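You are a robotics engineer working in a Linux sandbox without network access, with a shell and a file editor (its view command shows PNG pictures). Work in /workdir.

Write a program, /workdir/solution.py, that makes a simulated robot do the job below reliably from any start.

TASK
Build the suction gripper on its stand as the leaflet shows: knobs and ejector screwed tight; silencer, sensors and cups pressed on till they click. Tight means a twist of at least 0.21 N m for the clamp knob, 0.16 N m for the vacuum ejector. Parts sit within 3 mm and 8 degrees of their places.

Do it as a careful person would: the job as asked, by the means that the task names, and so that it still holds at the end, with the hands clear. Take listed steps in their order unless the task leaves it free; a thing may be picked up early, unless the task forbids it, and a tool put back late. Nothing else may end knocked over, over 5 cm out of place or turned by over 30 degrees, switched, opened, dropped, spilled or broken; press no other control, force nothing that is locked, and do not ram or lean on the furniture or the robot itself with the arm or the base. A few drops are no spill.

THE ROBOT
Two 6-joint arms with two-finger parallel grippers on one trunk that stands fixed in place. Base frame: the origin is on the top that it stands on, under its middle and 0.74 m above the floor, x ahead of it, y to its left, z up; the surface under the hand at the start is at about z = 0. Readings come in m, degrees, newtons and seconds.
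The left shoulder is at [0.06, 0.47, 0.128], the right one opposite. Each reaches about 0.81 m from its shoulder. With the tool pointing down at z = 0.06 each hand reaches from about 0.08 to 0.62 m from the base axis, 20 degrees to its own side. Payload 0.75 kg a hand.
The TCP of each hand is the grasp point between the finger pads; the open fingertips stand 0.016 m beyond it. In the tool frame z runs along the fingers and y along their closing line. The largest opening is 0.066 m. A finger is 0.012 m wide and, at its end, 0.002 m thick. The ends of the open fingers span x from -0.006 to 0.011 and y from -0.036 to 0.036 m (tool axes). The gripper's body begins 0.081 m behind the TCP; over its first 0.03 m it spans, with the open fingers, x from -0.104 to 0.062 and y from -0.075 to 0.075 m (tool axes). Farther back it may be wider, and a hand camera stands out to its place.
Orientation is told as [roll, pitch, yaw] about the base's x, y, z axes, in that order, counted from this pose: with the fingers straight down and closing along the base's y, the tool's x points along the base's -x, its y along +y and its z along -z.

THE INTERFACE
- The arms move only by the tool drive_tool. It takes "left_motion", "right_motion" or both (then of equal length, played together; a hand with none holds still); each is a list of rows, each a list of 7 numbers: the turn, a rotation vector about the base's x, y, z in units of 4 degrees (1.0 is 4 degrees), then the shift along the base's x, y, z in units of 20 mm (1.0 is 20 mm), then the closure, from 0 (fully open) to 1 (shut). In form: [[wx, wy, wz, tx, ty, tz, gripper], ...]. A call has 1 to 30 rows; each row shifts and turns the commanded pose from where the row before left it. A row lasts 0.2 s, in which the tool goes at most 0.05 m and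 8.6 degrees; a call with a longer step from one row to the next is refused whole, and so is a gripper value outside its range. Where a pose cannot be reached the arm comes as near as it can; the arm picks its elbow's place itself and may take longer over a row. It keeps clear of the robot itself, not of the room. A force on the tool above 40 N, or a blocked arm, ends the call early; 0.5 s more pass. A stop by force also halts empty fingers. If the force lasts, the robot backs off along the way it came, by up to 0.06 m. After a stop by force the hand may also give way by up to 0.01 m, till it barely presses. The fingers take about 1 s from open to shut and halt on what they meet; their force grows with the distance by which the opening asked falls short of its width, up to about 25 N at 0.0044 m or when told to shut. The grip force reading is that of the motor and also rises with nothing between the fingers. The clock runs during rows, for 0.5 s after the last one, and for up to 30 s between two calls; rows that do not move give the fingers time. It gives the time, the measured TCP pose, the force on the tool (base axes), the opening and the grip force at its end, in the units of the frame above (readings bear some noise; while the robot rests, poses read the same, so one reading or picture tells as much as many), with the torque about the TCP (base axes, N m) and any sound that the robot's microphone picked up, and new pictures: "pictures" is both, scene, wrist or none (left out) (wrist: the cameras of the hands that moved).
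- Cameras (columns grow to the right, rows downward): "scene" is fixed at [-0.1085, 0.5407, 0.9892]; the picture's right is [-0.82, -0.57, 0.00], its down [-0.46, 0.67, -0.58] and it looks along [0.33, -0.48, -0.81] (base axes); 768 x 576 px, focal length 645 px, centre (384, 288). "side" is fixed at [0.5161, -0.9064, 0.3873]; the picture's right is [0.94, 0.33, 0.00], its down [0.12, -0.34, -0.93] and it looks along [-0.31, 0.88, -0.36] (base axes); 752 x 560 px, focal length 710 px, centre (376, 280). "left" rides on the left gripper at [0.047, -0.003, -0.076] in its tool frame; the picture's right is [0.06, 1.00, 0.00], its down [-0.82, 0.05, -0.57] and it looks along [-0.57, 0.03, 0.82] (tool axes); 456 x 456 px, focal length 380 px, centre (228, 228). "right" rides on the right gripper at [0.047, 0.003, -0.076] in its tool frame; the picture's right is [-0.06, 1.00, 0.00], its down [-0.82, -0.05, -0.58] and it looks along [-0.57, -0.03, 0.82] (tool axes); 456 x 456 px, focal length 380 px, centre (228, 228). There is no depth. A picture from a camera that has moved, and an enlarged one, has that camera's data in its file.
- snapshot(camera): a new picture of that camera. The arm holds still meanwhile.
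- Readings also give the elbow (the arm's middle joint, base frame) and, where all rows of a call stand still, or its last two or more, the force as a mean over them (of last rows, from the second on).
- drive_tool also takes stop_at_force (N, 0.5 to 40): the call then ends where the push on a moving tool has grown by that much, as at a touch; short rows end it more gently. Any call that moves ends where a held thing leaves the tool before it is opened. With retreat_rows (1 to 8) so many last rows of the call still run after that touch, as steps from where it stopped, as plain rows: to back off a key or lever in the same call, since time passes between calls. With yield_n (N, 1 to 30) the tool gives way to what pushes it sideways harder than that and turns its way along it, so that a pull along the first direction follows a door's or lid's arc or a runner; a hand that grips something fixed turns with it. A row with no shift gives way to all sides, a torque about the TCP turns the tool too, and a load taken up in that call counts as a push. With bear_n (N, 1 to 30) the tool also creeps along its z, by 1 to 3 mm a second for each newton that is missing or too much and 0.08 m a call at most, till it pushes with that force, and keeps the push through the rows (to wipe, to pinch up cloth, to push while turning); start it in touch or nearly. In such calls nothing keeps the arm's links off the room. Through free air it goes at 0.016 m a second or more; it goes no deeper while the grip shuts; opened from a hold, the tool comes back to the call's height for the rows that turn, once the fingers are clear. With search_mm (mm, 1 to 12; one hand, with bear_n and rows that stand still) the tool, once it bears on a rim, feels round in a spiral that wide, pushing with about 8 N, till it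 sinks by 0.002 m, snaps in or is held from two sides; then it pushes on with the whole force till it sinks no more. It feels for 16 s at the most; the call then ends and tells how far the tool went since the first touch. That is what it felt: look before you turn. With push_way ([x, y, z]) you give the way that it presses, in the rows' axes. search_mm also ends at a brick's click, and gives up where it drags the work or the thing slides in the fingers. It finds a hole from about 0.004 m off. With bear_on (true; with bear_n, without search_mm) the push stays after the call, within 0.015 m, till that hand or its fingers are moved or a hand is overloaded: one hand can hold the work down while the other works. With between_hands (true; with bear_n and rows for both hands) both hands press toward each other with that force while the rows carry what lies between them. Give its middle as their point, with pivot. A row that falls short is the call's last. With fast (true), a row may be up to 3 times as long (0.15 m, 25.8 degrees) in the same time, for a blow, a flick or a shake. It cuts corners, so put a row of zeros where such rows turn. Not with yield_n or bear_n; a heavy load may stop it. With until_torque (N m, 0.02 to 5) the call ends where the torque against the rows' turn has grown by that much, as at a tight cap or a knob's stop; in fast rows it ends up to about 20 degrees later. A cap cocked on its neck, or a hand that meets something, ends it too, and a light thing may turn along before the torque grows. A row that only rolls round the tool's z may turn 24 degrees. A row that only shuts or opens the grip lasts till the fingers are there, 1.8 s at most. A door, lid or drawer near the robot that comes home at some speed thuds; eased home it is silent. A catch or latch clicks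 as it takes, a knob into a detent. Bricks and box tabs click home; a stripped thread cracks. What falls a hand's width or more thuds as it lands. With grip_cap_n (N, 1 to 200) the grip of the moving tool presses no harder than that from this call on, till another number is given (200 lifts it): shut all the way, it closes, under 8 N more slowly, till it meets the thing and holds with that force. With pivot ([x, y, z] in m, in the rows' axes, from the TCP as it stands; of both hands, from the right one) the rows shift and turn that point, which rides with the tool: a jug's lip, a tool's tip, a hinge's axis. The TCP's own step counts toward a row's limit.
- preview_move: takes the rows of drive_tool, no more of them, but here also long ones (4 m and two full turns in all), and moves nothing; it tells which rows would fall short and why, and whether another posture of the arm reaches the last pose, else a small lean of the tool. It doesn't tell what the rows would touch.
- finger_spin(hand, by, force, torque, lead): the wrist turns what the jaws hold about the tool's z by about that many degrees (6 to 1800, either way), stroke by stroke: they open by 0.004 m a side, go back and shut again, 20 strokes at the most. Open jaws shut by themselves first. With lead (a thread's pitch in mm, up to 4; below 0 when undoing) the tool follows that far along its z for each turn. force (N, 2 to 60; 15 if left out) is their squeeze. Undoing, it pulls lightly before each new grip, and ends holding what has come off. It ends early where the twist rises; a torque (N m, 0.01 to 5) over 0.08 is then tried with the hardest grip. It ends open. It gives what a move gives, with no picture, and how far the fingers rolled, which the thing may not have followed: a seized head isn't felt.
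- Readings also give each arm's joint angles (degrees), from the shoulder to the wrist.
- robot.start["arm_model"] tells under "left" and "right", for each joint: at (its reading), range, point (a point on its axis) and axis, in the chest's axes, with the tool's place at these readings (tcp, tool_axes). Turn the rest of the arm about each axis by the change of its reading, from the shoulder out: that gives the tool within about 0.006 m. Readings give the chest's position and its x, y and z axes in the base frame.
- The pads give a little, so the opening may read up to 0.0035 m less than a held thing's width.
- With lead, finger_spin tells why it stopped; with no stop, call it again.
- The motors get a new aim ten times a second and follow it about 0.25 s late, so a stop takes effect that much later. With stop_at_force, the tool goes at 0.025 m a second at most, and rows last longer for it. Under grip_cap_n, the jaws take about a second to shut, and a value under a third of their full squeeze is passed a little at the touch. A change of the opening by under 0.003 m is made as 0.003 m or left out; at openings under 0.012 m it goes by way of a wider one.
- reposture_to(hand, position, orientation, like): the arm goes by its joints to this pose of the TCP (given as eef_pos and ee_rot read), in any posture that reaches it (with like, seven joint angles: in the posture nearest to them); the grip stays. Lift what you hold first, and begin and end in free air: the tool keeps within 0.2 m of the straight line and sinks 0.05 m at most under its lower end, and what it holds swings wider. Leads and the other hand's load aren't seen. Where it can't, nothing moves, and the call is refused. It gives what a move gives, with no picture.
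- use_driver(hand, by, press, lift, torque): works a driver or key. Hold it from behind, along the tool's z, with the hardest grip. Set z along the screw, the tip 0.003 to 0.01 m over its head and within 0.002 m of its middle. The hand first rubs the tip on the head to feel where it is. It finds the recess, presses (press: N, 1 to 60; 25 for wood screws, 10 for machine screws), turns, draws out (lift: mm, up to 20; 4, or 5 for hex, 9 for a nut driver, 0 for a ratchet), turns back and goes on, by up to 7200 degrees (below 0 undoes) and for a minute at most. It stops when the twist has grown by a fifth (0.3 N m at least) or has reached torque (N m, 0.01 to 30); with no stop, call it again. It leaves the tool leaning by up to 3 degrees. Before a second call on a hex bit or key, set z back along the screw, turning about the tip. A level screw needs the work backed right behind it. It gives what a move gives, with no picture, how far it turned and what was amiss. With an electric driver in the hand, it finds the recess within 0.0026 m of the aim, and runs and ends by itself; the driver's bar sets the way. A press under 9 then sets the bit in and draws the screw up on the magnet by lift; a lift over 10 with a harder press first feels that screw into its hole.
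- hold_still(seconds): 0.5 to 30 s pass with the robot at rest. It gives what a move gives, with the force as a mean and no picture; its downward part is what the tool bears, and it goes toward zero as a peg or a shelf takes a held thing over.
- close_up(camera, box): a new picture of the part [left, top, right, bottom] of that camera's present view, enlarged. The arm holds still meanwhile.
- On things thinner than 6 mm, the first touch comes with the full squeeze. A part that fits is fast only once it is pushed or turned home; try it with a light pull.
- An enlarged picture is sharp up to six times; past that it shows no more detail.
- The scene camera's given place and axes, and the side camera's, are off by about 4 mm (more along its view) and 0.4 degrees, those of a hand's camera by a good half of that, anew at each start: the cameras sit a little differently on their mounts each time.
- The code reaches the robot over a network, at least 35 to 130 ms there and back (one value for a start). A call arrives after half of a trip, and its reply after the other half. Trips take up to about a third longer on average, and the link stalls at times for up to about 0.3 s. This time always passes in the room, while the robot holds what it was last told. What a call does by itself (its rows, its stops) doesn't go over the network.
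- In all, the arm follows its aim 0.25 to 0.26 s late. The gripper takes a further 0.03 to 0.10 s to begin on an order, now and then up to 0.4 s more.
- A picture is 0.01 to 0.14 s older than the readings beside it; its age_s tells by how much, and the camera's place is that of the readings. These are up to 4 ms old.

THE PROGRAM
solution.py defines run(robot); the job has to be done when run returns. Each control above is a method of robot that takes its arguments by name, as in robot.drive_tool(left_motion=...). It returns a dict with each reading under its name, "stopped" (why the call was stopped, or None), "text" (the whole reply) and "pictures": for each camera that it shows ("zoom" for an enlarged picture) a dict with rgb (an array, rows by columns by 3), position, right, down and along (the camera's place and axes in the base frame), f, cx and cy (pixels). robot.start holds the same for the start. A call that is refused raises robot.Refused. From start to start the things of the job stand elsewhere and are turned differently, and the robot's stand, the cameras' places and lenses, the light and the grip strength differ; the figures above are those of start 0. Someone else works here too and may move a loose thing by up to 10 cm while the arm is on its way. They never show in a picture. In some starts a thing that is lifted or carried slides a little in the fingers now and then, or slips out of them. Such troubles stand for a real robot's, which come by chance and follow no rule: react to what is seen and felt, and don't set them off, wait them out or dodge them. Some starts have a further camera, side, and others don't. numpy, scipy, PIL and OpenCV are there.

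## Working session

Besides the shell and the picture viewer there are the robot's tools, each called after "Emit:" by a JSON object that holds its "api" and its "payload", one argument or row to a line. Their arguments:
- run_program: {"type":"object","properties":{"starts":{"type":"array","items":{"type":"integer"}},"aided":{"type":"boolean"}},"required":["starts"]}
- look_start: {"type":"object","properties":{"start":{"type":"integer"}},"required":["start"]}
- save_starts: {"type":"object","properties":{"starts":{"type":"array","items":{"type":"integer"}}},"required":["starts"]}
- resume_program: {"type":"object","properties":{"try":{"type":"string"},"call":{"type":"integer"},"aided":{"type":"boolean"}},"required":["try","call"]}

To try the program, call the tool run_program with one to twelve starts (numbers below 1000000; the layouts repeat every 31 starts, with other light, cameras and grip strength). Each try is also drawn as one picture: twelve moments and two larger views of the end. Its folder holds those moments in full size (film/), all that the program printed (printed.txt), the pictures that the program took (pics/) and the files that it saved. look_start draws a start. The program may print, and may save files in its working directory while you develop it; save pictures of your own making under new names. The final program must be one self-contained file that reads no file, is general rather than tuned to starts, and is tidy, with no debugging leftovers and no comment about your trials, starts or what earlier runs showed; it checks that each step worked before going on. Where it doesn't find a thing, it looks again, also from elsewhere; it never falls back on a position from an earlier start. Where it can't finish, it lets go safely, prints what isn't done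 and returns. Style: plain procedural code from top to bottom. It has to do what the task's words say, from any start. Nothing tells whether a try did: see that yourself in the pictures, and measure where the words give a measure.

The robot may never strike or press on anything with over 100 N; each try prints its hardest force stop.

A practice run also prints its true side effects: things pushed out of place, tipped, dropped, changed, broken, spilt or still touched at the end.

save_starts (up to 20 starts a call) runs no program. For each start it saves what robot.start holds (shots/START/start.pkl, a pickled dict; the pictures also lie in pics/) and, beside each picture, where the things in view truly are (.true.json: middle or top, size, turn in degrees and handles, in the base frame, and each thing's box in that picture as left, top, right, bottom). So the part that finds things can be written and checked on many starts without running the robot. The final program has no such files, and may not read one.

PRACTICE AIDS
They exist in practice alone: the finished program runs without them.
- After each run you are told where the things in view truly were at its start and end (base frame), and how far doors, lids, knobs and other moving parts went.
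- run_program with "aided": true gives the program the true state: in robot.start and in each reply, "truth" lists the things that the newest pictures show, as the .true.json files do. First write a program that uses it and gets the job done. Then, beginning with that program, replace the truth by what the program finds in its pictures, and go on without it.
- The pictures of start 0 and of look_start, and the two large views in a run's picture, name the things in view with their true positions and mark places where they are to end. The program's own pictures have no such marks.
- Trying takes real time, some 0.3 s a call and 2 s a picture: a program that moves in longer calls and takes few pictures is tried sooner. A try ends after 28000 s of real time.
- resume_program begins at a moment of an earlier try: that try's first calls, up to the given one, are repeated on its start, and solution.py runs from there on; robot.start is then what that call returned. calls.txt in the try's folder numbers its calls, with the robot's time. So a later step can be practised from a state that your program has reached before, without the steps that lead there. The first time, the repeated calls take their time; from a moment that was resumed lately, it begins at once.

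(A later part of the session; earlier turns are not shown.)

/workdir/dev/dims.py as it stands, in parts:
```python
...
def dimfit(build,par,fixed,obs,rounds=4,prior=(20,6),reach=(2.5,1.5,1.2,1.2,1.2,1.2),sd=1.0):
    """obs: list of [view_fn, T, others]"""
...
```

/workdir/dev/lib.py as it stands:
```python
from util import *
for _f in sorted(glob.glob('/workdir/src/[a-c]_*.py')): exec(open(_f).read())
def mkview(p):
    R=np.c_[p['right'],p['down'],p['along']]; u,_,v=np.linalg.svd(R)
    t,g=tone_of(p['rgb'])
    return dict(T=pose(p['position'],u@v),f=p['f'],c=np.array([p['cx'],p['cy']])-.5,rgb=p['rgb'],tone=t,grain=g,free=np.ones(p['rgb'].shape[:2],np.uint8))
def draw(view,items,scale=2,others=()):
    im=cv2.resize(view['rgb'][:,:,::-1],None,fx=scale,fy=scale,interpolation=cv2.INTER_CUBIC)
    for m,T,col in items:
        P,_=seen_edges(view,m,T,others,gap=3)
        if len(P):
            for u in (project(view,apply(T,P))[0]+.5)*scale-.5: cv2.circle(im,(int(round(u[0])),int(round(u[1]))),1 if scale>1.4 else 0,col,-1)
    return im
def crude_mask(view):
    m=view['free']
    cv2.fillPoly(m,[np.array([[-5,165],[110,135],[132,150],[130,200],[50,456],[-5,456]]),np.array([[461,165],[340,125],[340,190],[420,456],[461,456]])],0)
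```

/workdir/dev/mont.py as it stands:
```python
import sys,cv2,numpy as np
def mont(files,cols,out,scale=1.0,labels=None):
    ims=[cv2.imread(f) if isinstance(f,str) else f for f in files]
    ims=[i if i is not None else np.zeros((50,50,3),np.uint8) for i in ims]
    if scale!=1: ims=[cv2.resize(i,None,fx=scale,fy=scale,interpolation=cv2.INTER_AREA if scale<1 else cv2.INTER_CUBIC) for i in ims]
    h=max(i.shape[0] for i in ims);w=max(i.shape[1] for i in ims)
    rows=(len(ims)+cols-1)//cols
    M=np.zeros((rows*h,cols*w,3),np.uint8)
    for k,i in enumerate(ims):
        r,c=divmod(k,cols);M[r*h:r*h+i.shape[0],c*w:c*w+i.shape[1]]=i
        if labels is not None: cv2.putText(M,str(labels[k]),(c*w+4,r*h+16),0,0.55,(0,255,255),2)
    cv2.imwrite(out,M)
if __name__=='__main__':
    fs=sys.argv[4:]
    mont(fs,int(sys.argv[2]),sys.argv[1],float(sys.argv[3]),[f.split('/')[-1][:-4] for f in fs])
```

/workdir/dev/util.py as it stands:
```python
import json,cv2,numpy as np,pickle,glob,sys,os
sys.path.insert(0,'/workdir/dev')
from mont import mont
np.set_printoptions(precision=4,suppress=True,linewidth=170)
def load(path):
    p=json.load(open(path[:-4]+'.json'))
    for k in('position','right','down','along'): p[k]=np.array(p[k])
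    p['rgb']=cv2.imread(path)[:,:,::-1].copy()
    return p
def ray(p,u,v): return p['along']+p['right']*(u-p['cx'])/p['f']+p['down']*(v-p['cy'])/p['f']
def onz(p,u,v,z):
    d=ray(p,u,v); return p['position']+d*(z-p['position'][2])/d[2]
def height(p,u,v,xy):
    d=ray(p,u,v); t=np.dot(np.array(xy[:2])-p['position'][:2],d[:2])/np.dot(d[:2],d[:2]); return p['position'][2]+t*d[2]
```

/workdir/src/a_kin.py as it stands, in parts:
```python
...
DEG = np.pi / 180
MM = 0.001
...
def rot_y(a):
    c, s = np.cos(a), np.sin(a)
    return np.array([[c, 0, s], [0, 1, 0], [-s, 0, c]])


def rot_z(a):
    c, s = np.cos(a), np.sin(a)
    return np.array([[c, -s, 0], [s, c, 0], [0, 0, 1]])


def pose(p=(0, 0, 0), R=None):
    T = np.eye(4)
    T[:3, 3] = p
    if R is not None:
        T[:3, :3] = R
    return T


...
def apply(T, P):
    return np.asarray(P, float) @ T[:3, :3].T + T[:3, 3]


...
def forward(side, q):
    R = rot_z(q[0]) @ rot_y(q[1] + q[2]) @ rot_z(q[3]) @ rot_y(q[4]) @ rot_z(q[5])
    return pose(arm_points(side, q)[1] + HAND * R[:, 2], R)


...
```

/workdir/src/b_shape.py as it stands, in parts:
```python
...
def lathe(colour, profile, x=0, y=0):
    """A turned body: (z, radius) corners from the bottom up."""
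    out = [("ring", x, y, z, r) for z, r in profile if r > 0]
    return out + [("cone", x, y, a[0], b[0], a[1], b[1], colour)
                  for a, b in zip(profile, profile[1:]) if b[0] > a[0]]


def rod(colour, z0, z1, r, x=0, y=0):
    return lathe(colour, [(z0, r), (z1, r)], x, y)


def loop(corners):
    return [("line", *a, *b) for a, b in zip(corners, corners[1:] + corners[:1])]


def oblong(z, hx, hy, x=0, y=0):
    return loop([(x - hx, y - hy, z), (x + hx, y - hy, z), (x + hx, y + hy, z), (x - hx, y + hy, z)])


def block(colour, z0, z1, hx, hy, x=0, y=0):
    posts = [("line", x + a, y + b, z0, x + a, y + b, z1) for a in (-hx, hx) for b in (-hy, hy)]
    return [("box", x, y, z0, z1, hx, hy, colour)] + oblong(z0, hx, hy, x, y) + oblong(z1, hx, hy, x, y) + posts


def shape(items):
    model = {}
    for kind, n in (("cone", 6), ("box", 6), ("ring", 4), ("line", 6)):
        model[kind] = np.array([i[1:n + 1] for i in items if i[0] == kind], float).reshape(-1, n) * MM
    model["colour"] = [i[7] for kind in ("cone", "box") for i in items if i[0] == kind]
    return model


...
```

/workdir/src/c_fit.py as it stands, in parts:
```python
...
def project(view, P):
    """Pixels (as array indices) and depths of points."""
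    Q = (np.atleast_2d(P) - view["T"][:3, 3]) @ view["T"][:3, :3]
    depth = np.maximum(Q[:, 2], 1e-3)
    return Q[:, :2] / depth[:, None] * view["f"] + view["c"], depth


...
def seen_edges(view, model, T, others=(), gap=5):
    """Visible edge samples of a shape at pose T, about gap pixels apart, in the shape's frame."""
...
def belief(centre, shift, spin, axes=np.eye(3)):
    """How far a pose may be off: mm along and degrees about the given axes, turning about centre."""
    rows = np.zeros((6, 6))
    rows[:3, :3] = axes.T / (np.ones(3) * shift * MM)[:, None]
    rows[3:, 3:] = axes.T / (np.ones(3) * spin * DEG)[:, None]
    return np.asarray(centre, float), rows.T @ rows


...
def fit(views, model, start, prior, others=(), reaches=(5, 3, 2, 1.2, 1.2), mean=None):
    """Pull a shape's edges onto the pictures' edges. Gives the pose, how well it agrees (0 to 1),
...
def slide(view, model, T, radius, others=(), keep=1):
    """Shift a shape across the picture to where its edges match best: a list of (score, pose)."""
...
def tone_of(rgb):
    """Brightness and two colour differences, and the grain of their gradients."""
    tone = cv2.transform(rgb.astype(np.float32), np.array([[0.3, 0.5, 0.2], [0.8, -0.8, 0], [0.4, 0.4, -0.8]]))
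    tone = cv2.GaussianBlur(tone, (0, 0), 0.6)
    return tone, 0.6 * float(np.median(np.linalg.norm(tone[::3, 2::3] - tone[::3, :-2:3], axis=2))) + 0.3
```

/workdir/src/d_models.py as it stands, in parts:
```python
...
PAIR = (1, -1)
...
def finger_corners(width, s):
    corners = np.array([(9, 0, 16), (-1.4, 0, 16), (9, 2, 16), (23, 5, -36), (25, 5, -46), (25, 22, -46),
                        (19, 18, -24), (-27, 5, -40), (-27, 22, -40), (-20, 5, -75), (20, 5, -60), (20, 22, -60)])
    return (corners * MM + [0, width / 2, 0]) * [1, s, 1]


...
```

View /workdir/tmp/m1.png

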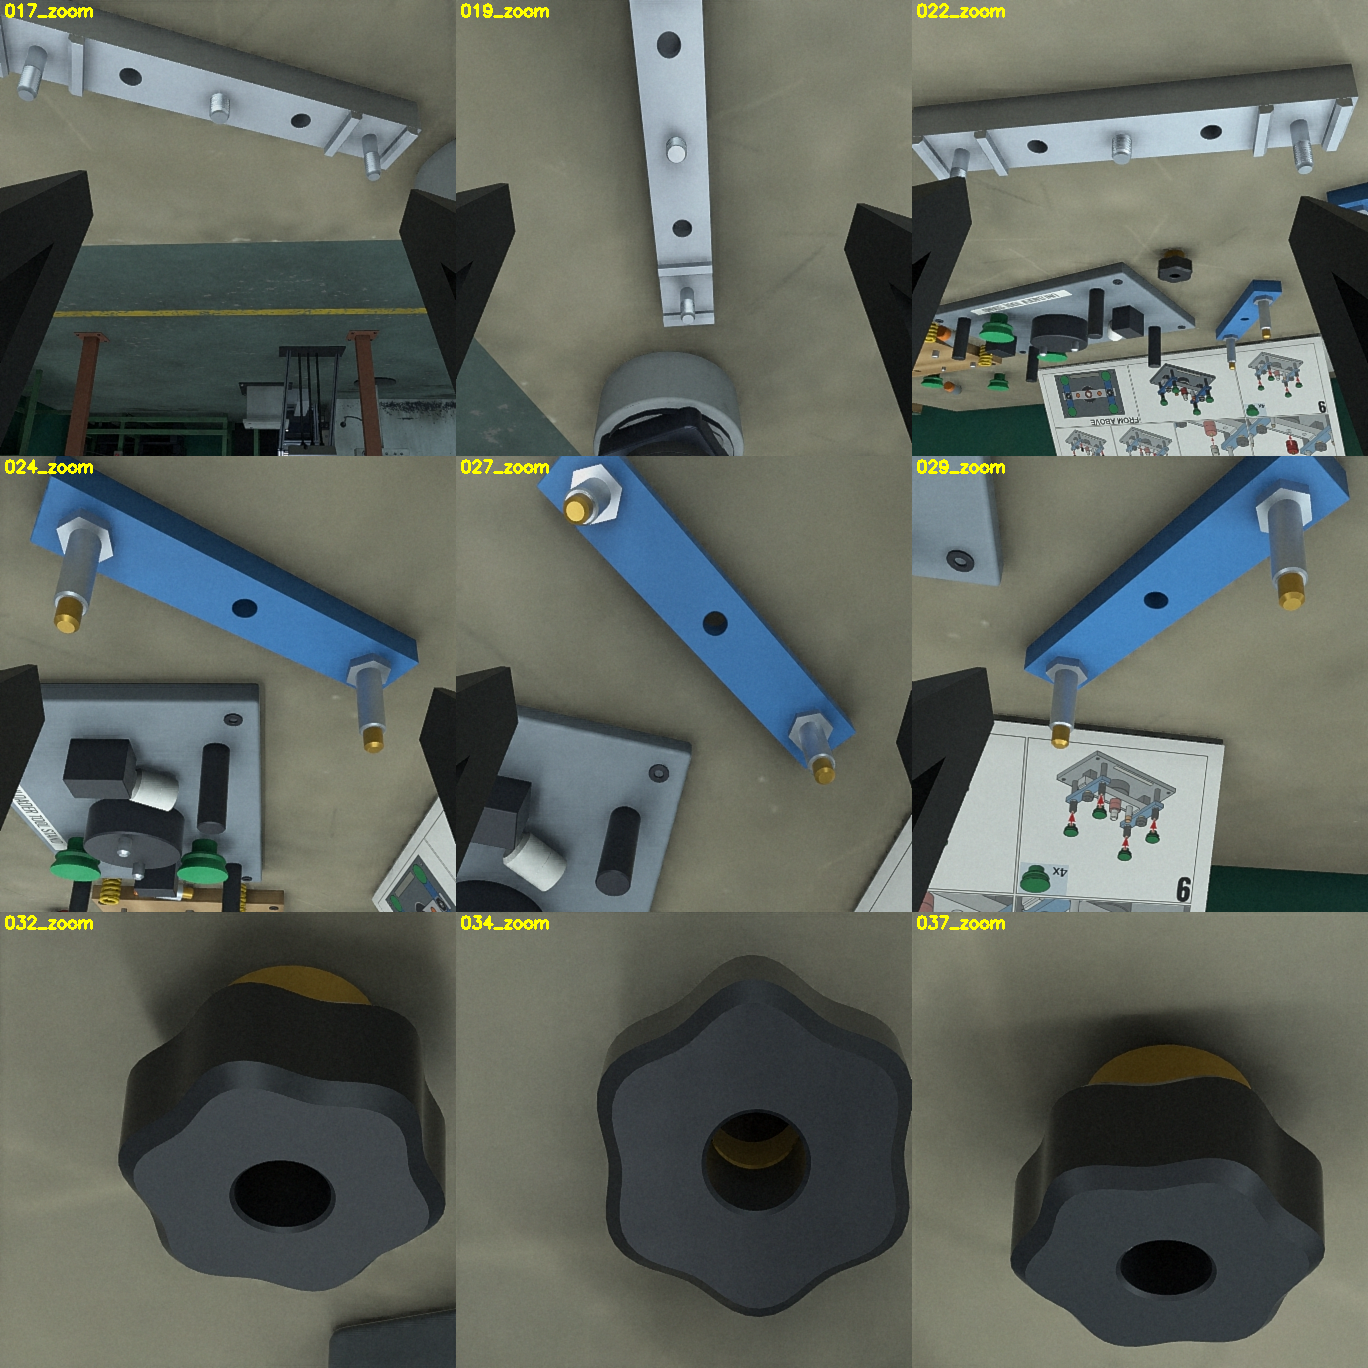

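View /workdir/tmp/m2.png

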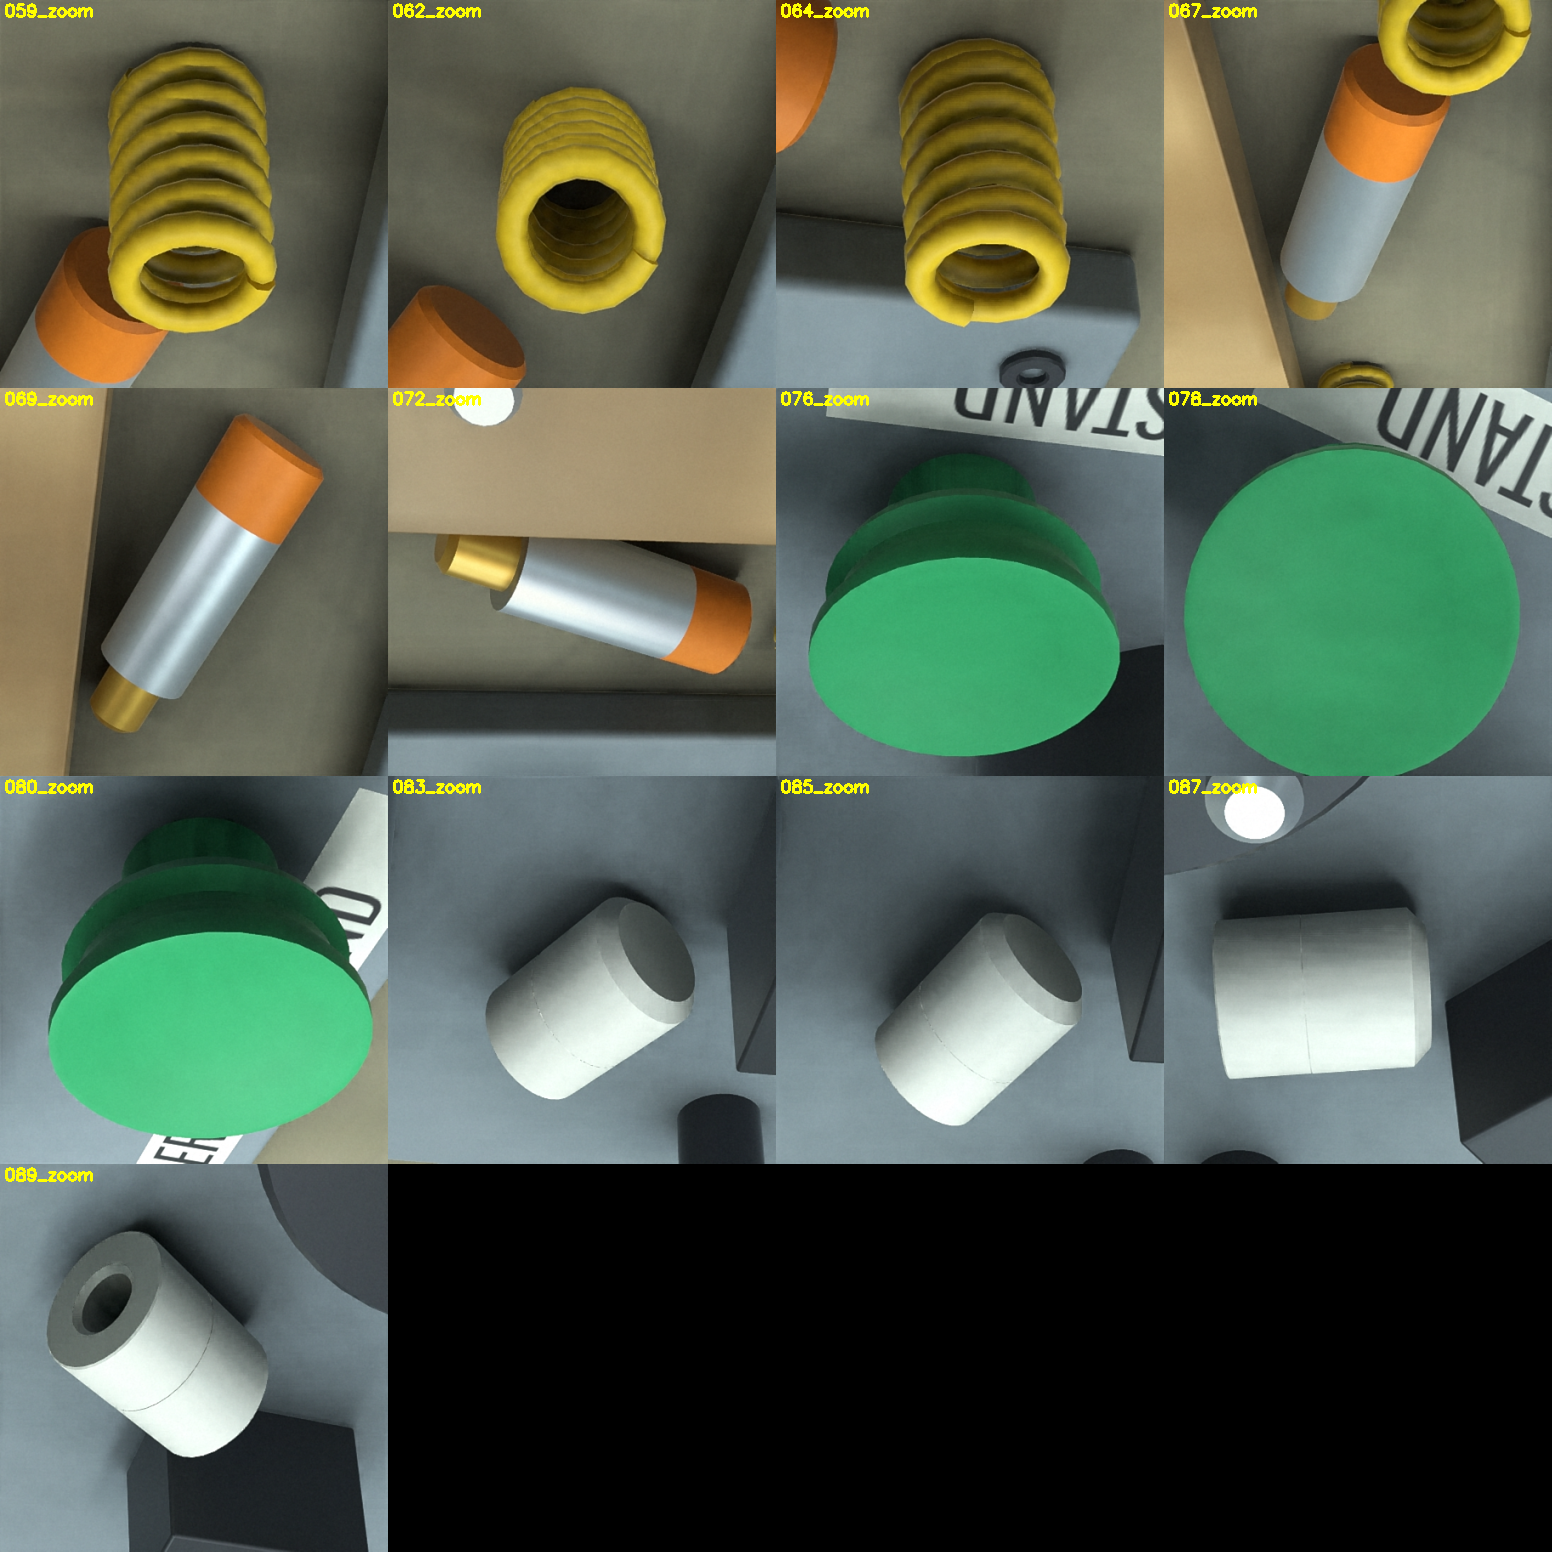

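View /workdir/tmp/m3.png

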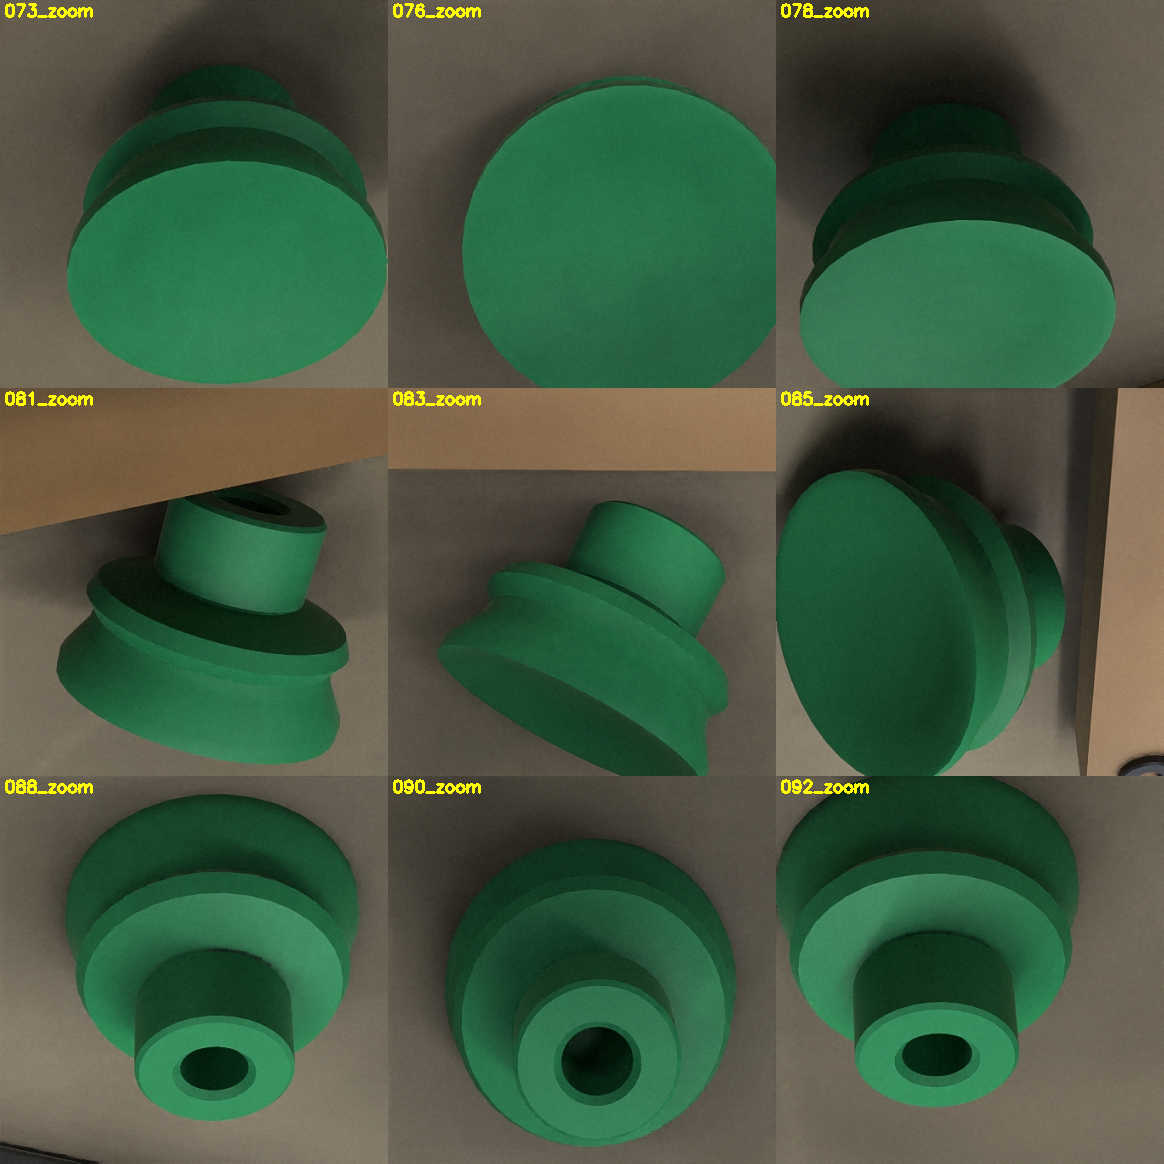

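```bash
cd /workdir && cat > dev/runlog.py <<'EOF'
from util import *
for _f in sorted(glob.glob('/workdir/src/[a-y]_*.py')): exec(open(_f).read())
def entries(run):
    out=[]
    with open(run+'/log.pkl','rb') as f:
        while True:
            try: out.append(pickle.load(f))
            except Exception: break
    return out
def pic_index(run):
    out=[]
    for j in sorted(glob.glob(run+'/pics/*.json')):
        if j.endswith('.true.json'): continue
        p=json.load(open(j)); out.append((j[:-5]+'.png',np.array(p['position']),p['f'],p['cx'],p['cy']))
    return out
def run_views(run,cp=None):
    """views of a run, lazily loaded; with cp: camera poses from that checkpoint's calibration"""
    idx=pic_index(run); out=[]; used=set()
    st=pickle.load(open(cp,'rb'))[0] if cp else None
    for e in entries(run):
        if e[0]!='view': continue
        _,n,v,op,pos,parts,fx=e
        c=[i for i in idx if abs(i[2]-v['f'])<.01 and abs(i[3]-.5-v['c'][0])<.01 and abs(i[4]-.5-v['c'][1])<.01 and np.linalg.norm(i[1]-pos)<2e-4 and i[0] not in used]
        if not c: continue
        used.add(c[0][0]); v=dict(v,n=n,file=c[0][0],opening=op,parts=parts,fx=fx)
        if st: v['tool']=forward(v['side'],v['q']+st['offsets'][v['side']]); v['T']=v['tool']@st['mount'][v['side']]
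        out.append(v)
    return out
def full(v):
    rgb=cv2.imread(v['file'])[:,:,::-1].copy(); tone,grain=tone_of(rgb)
    w=dict(v,rgb=rgb,tone=tone,grain=grain,free=np.ones(tone.shape[:2],np.uint8))
    for s in PAIR:
        corners=project(w,apply(v['tool'],finger_corners(v['opening'],s)))[0]
        hull=cv2.convexHull(np.clip(corners,-20000,20000).round().astype(np.int32))
        cv2.fillConvexPoly(w['free'],hull,0); cv2.polylines(w['free'],[hull],True,0,3+int(v['f']/130))
    return w
def draw(view,items,scale=2,others=()):
    im=cv2.resize(view['rgb'][:,:,::-1],None,fx=scale,fy=scale,interpolation=cv2.INTER_CUBIC)
    for m,T,col in items:
        P,_=seen_edges(view,m,T,others,gap=4)
        if len(P):
            for u in (project(view,apply(T,P))[0]+.5)*scale-.5: cv2.circle(im,(int(round(u[0])),int(round(u[1]))),1 if scale>.9 else 0,col,-1)
    return im
EOF
cat > dev/parts1.py <<'EOF'
from runlog import *
import dims
def hexagon(z,r,x,y,ph=0): return loop([(x+r*np.cos(a+ph),y+r*np.sin(a+ph),z) for a in np.arange(6)*np.pi/3])
def spine(p):
    it=block('alu',0,p['H'],p['hx'],p['hy'])+lathe('alu',[(p['H'],p['rc']),(p['zc']-p['cc'],p['rc']),(p['zc'],p['rc']-p['cc'])])
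    for s in PAIR:
        it+=lathe('alu',[(p['H'],p['rs']),(p['zs']-p['cs'],p['rs']),(p['zs'],p['rs']-p['cs'])],0,s*p['ys'])+[('ring',0,s*p['yh'],p['H'],p['rh'])]
        for y in('y1','y2'):
            it+=block('alu',p['H'],p['zr'],p['hx'],p['w'],0,s*p[y])+oblong(p['zr2'],p['hx'],p['w2'],0,s*p[y])
    return shape(it)
SP=dict(H=18,hx=15,hy=108,rc=5,zc=30,cc=1,rs=4,zs=46,cs=1,ys=85,yh=44,rh=5,y1=68,y2=101.5,zr=22,zr2=24,w=3,w2=1.5)
def arm(p):
    it=block('blue',0,p['H'],p['hx'],p['hy'])+[('ring',0,0,p['H'],p['rh'])]
    for s in PAIR:
        x=s*p['xs']
        it+=lathe('steel',[(p['zn'],p['rs']),(p['zs']-p['c1'],p['rs']),(p['zs'],p['rs']-p['c1'])],x,0)+lathe('brass',[(p['zs'],p['rt']),(p['zt']-p['c2'],p['rt']),(p['zt'],p['rt']-p['c3'])],x,0)
        it+=hexagon(p['H'],p['rn'],x,0,p['ph'])+hexagon(p['zn'],p['rn'],x,0,p['ph'])+[('cone',x,0,p['H'],p['zn'],p['rn']*.86,p['rn']*.86,'steel')][:0]
    return shape(it)
AP=dict(H=10,hx=73,hy=13,rh=4.6,xs=58,zn=13,rs=4.5,zs=41,c1=.6,rt=3.4,zt=51,c2=1.2,c3=1.2,rn=9,ph=0)
def lobes(z,r,a): return loop([((r+a*np.cos(6*t))*np.cos(t),(r+a*np.cos(6*t))*np.sin(t),z) for t in np.arange(36)*np.pi/18])
def knob(p):
    return shape(rod('brass',0,p['z1'],p['rb'])+lobes(p['z1'],p['r'],p['a'])+lobes(p['z2'],p['r'],p['a'])+lobes(p['H'],p['rt'],p['a'])+[('ring',0,0,p['H'],p['rh']),('cone',0,0,p['z1'],p['H']-1,12.9,12.9,'black')])
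KP=dict(z1=6,rb=9,r=14,a=1,z2=18.8,H=20,rt=12.9,rh=4.6)
def spring(p):
    return shape([('cone',0,0,1.5,p['H']-1.5,p['r'],p['r'],'y'),('ring',0,0,p['H']-1.5,p['r']),('ring',0,0,1.5,p['r']),('ring',0,0,p['H']-.5,p['ri'])])
RP=dict(H=26,r=8.6,ri=5.5)
def sensor(p):
    return shape(lathe('brass',[(0,p['rp']-p['c1']),(p['c2'],p['rp']),(p['z1'],p['rp'])])+lathe('steel',[(p['z1'],p['r']),(p['z2'],p['r']),(p['H']-p['c3'],p['r']),(p['H'],p['r']-p['c3'])]))
NP=dict(rp=4.7,c1=1,c2=1.2,z1=10,r=8,z2=40,H=53,c3=1)
def cup(p):
    return shape(lathe('g',[(0,p['r0']-p['c']),(p['c'],p['r0']),(p['z1'],p['r0']),(p['z2'],p['r2']),(p['z3'],p['r3']),(p['z4'],p['r4']),(p['H'],p['r5'])])+[('ring',0,0,0,p['rh'])])
CP=dict(r0=8,c=.5,z1=10,z2=12,r2=14.5,z3=14,r3=15,z4=17,r4=13.5,H=24,r5=17.5,rh=4.3)
def silencer(p):
    return shape(lathe('w',[(0,p['r']),(p['H']-p['c'],p['r']),(p['H'],p['r']-p['c2'])])+[('ring',0,0,0,p['rh']),('ring',0,0,p['hd'],p['rh2'])])
LP=dict(r=9,H=24,c=2,c2=2,rh=4.3,rh2=3.5,hd=.8)
def centred(c,R,h): return pose(np.array(c)-R[:,2]*h/2*MM,R)
def lying(yaw,tilt=90): return rot_z(yaw*DEG)@rot_y(tilt*DEG)
V1=run_views('runs/006_start1','runs/006_start1/cp_70.pkl'); V7=run_views('runs/006_start7','runs/006_start7/cp_71.pkl')
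def vs(V,ns): return [v for v in V if v['n'] in ns]
if __name__=='__main__':
    ims=[]
    for name,M,V,ns,T in [('spine',spine(SP),V1,(13,15,17),centred([.089,.173,.023],rot_z((-112+90)*DEG),46)),('arm',arm(AP),V1,(19,21,23),centred([.395,.141,.0255],rot_z((56+90)*DEG),51)),
       ('knob',knob(KP),V1,(25,27,29),centred([.25,.128,.01],rot_z(-150*DEG),20)),('spring',spring(RP),V1,(44,46,48),centred([.267,-.187,.013],np.eye(3),26)),('sensor',sensor(NP),V1,(50,52,54),centred([.312,-.203,.008],lying(-22+180),53)),('cup',cup(CP),V1,(57,59,61),centred([.27,-.082,.024],np.eye(3),24))]:
        for v in vs(V,ns): ims.append(draw(full(v),[(M,T,(0,0,255))],1))
    mont(ims,6,'tmp/m1.png',.6)
EOF
python3 dev/parts1.py
```

```text
(no output)
```

View /workdir/tmp/m1.png

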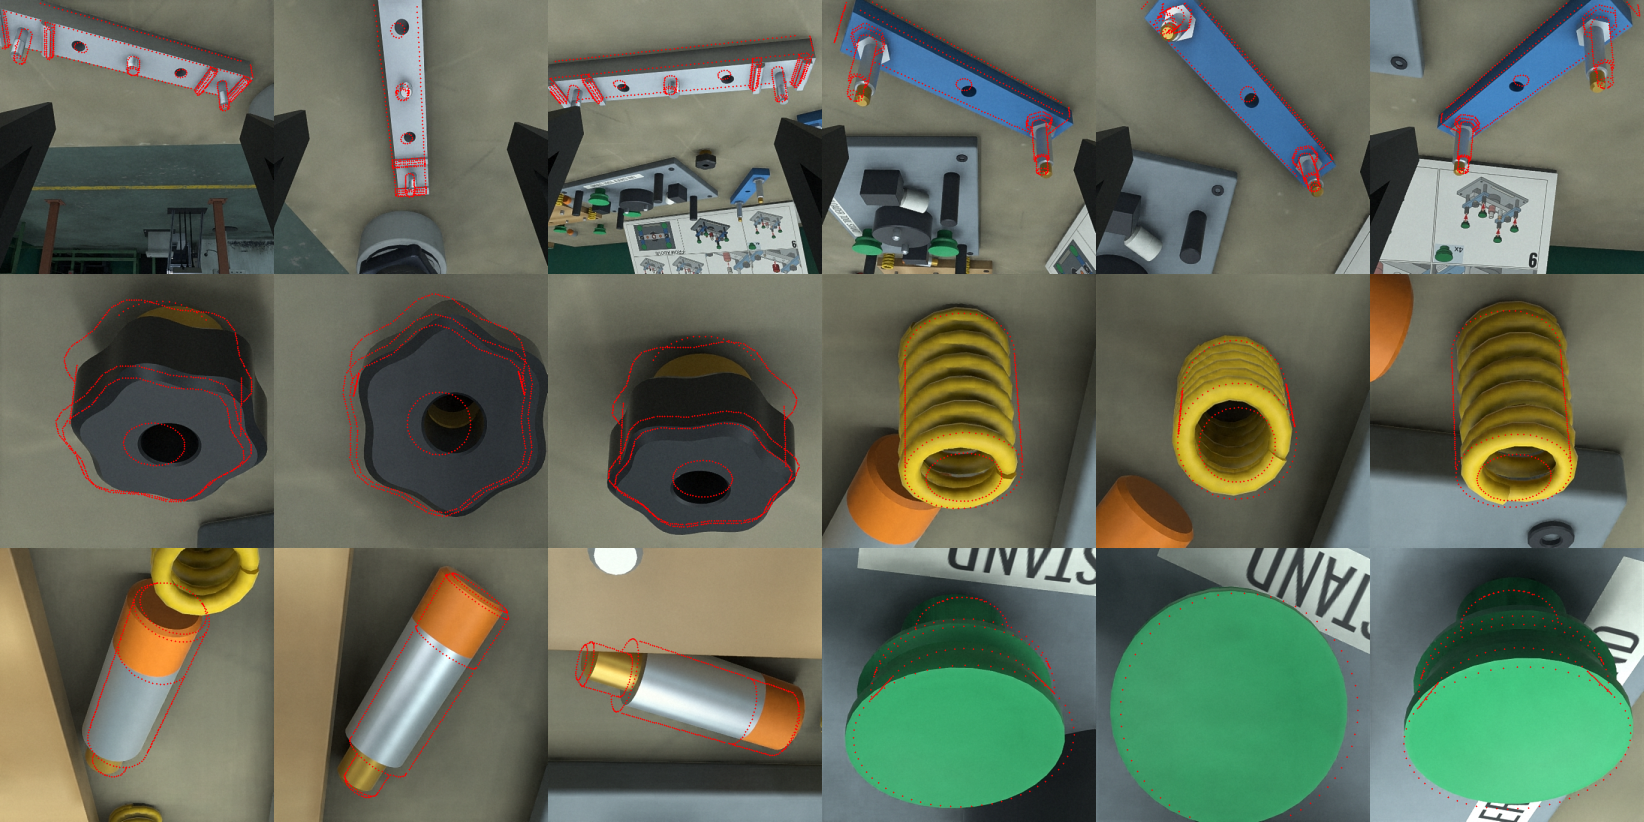

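```bash
cd /workdir && cat > dev/parts2.py <<'EOF'
from parts1 import *
ims=[]
def go(name,build,par,fixed,sets,rad=30):
    obs=[]
    M=build(par)
    for V,ns,T in sets:
        for v in vs(V,ns):
            w=full(v)
            c=[fit([w],M,t,belief(t[:3,3],3,3),reaches=(8,6,5,4,3,2)) for _,t in slide(w,M,T,rad,keep=2)+[(0,T)]]
            obs.append([lambda w=w:w,max(c,key=lambda f:f[1])[0]])
    print(name,end=' ')
    par=dims.dimfit(build,par,fixed,obs,rounds=6,prior=(3,3),reach=(5,4,3,2,1.5,1.2),sd=1.5)
    for o in obs[:3]: ims.append(draw(o[0](),[(build(par),o[1],(0,0,255))],1))
    return par
which=sys.argv[1:]
if 'spine' in which: go('spine',spine,dict(SP,H=18,zr=23,zr2=25),['hy'],[(V1,(13,15,17),centred([.089,.173,.023],rot_z((-112+90)*DEG),46)),(V7,(13,15,17),centred([.225,.241,.023],rot_z((-173+90)*DEG),46))],14)
if 'arm' in which: go('arm',arm,dict(AP,ph=np.pi/6,rn=9.5,zn=14),['hx','ph'],[(V1,(19,21,23),centred([.395,.141,.0255],rot_z((56+90)*DEG),51)),(V7,(19,21,23),centred([.546,.351,.0255],rot_z((91+90)*DEG),51))],20)
if 'knob' in which: go('knob',knob,dict(KP,z1=8),['H'],[(V1,(25,27,29),centred([.25,.128,.01],rot_z(-150*DEG),20)),(V7,(25,27,29),centred([.315,.517,.01],rot_z(6*DEG),20))],60)
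if 'sensor' in which: go('sensor',sensor,NP,['r'],[(V1,(50,52,54),centred([.312,-.203,.008],lying(-22+180),53)),(V7,(48,50,52),centred([.38,-.108,.008],lying(174+180),53))],40)
mont(ims,3,'tmp/m1.png',1)
EOF
python3 dev/parts2.py spine arm knob sensor
```

```text
spine agree 0.82 H=19.89, hx=15.12, rc=4.45, zc=32.04?, cc=0.54, rs=3.90, zs=46.09?, cs=0.99, ys=85.01, yh=44.02, rh=5.01, y1=67.49, y2=102.64, zr=24.81, zr2=24.81, w=2.40, w2=2.40
arm agree 0.80 H=11.66, hy=13.04, rh=4.44, xs=58.07, zn=15.80, rs=4.92, zs=42.65, c1=1.16, rt=3.54, zt=50.54, c2=1.34, c3=1.13, rn=9.42
knob agree 0.63 z1=9.52, rb=8.13, r=14.01, a=1.04, z2=18.51, rt=12.61, rh=4.74
sensor agree 0.79 rp=5.00, c1=1.32, c2=1.30, z1=10.94, z2=40.86, H=52.85, c3=1.03
```

View /workdir/tmp/m1.png

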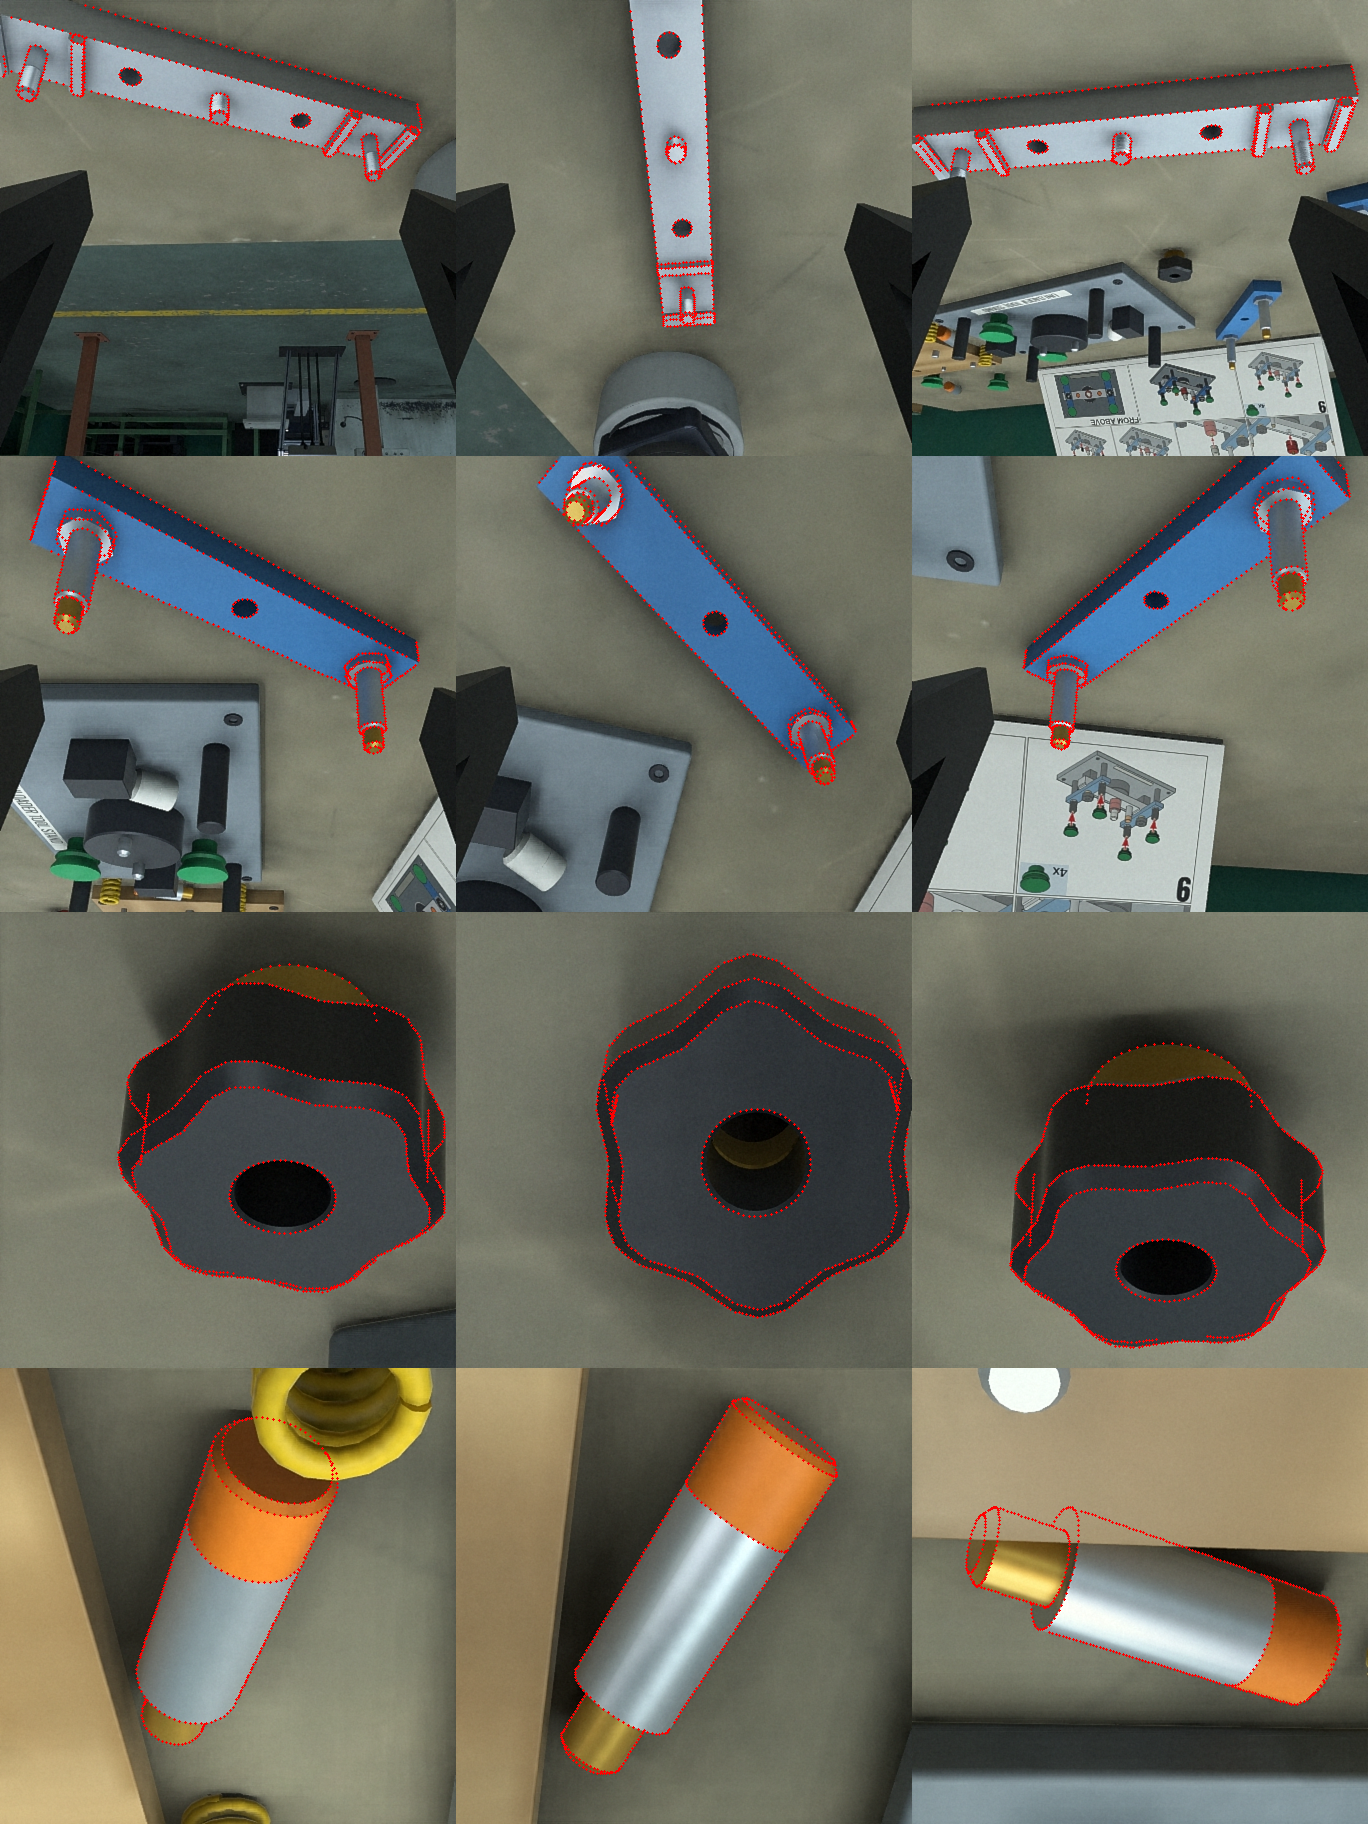

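```bash
cd /workdir && python3 - <<'EOF'
s=open('dev/parts2.py').read()
s=s.replace("mont(ims,3","""if 'cup' in which:
    go('cup',cup,dict(CP,z1=10,z2=12.5,r2=14.5,z3=14,r3=15.5,z4=17,r4=14),['H','r5'],[(V7,(60,62,64),centred([.439,-.166,.013],lying(-172+180,59),24)),(V7,(66,68,70),centred([.188,-.028,.012],lying(0,180),24)),(V1,(57,61),centred([.27,-.082,.024],np.eye(3),24))],70)
if 'spring' in which: go('spring',spring,RP,['H'],[(V1,(44,46,48),centred([.267,-.187,.013],np.eye(3),26)),(V7,(42,44,46),centred([.163,-.082,.013],np.eye(3),26))],70)
if 'sil' in which:
    for yaw in range(0,360,15):
        T=centred([.337,.015,.021],lying(yaw),24); print(yaw,[round(slide(full(v),silencer(LP),T,90)[0][0],2) for v in vs(V1,(63,65,67,69))])
if 'sil2' in which: go('sil',silencer,LP,['r'],[(V1,(69,63,67,65),centred([.337,.015,.021],lying(float(which[-1])),24))],90)
mont(ims,3""")
open('dev/parts2.py','w').write(s)
EOF
python3 dev/parts2.py cup spring sil
```

```text
cup agree 0.40 r0=8.49, c=-0.01, z1=9.97?, z2=12.04, r2=14.99, z3=14.03, r3=15.97, z4=16.91?, r4=14.45?, rh=4.20
spring agree 0.63 r=8.43, ri=5.31
0 [np.float32(0.04), np.float32(0.07), np.float32(0.05), np.float32(0.05)]
15 [np.float32(0.08), np.float32(0.05), np.float32(0.04), np.float32(0.07)]
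30 [np.float32(0.07), np.float32(0.07), np.float32(0.04), np.float32(0.08)]
45 [np.float32(0.09), np.float32(0.07), np.float32(0.05), np.float32(0.08)]
60 [np.float32(0.08), np.float32(0.07), np.float32(0.08), np.float32(0.1)]
75 [np.float32(0.06), np.float32(0.05), np.float32(0.06), np.float32(0.14)]
90 [np.float32(0.06), np.float32(0.06), np.float32(0.04), np.float32(0.11)]
105 [np.float32(0.13), np.float32(0.08), np.float32(0.06), np.float32(0.07)]
120 [np.float32(0.08), np.float32(0.06), np.float32(0.05), np.float32(0.05)]
135 [np.float32(0.11), np.float32(0.11), np.float32(0.13), np.float32(0.12)]
150 [np.float32(0.16), np.float32(0.14), np.float32(0.16), np.float32(0.27)]
165 [np.float32(0.08), np.float32(0.07), np.float32(0.06), np.float32(0.11)]
180 [np.float32(0.04), np.float32(0.04), np.float32(0.06), np.float32(0.07)]
195 [np.float32(0.08), np.float32(0.05), np.float32(0.06), np.float32(0.07)]
210 [np.float32(0.06), np.float32(0.05), np.float32(0.05), np.float32(0.05)]
225 [np.float32(0.07), np.float32(0.07), np.float32(0.05), np.float32(0.06)]
240 [np.float32(0.06), np.float32(0.06), np.float32(0.08), np.float32(0.09)]
255 [np.float32(0.04), np.float32(0.04), np.float32(0.04), np.float32(0.13)]
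270 [np.float32(0.04), np.float32(0.04), np.float32(0.06), np.float32(0.11)]
285 [np.float32(0.18), np.float32(0.05), np.float32(0.05), np.float32(0.06)]
300 [np.float32(0.09), np.float32(0.06), np.float32(0.04), np.float32(0.06)]
315 [np.float32(0.13), np.float32(0.14), np.float32(0.1), np.float32(0.13)]
330 [np.float32(0.17), np.float32(0.14), np.float32(0.14), np.float32(0.22)]
345 [np.float32(0.08), np.float32(0.1), np.float32(0.08), np.float32(0.09)]
```

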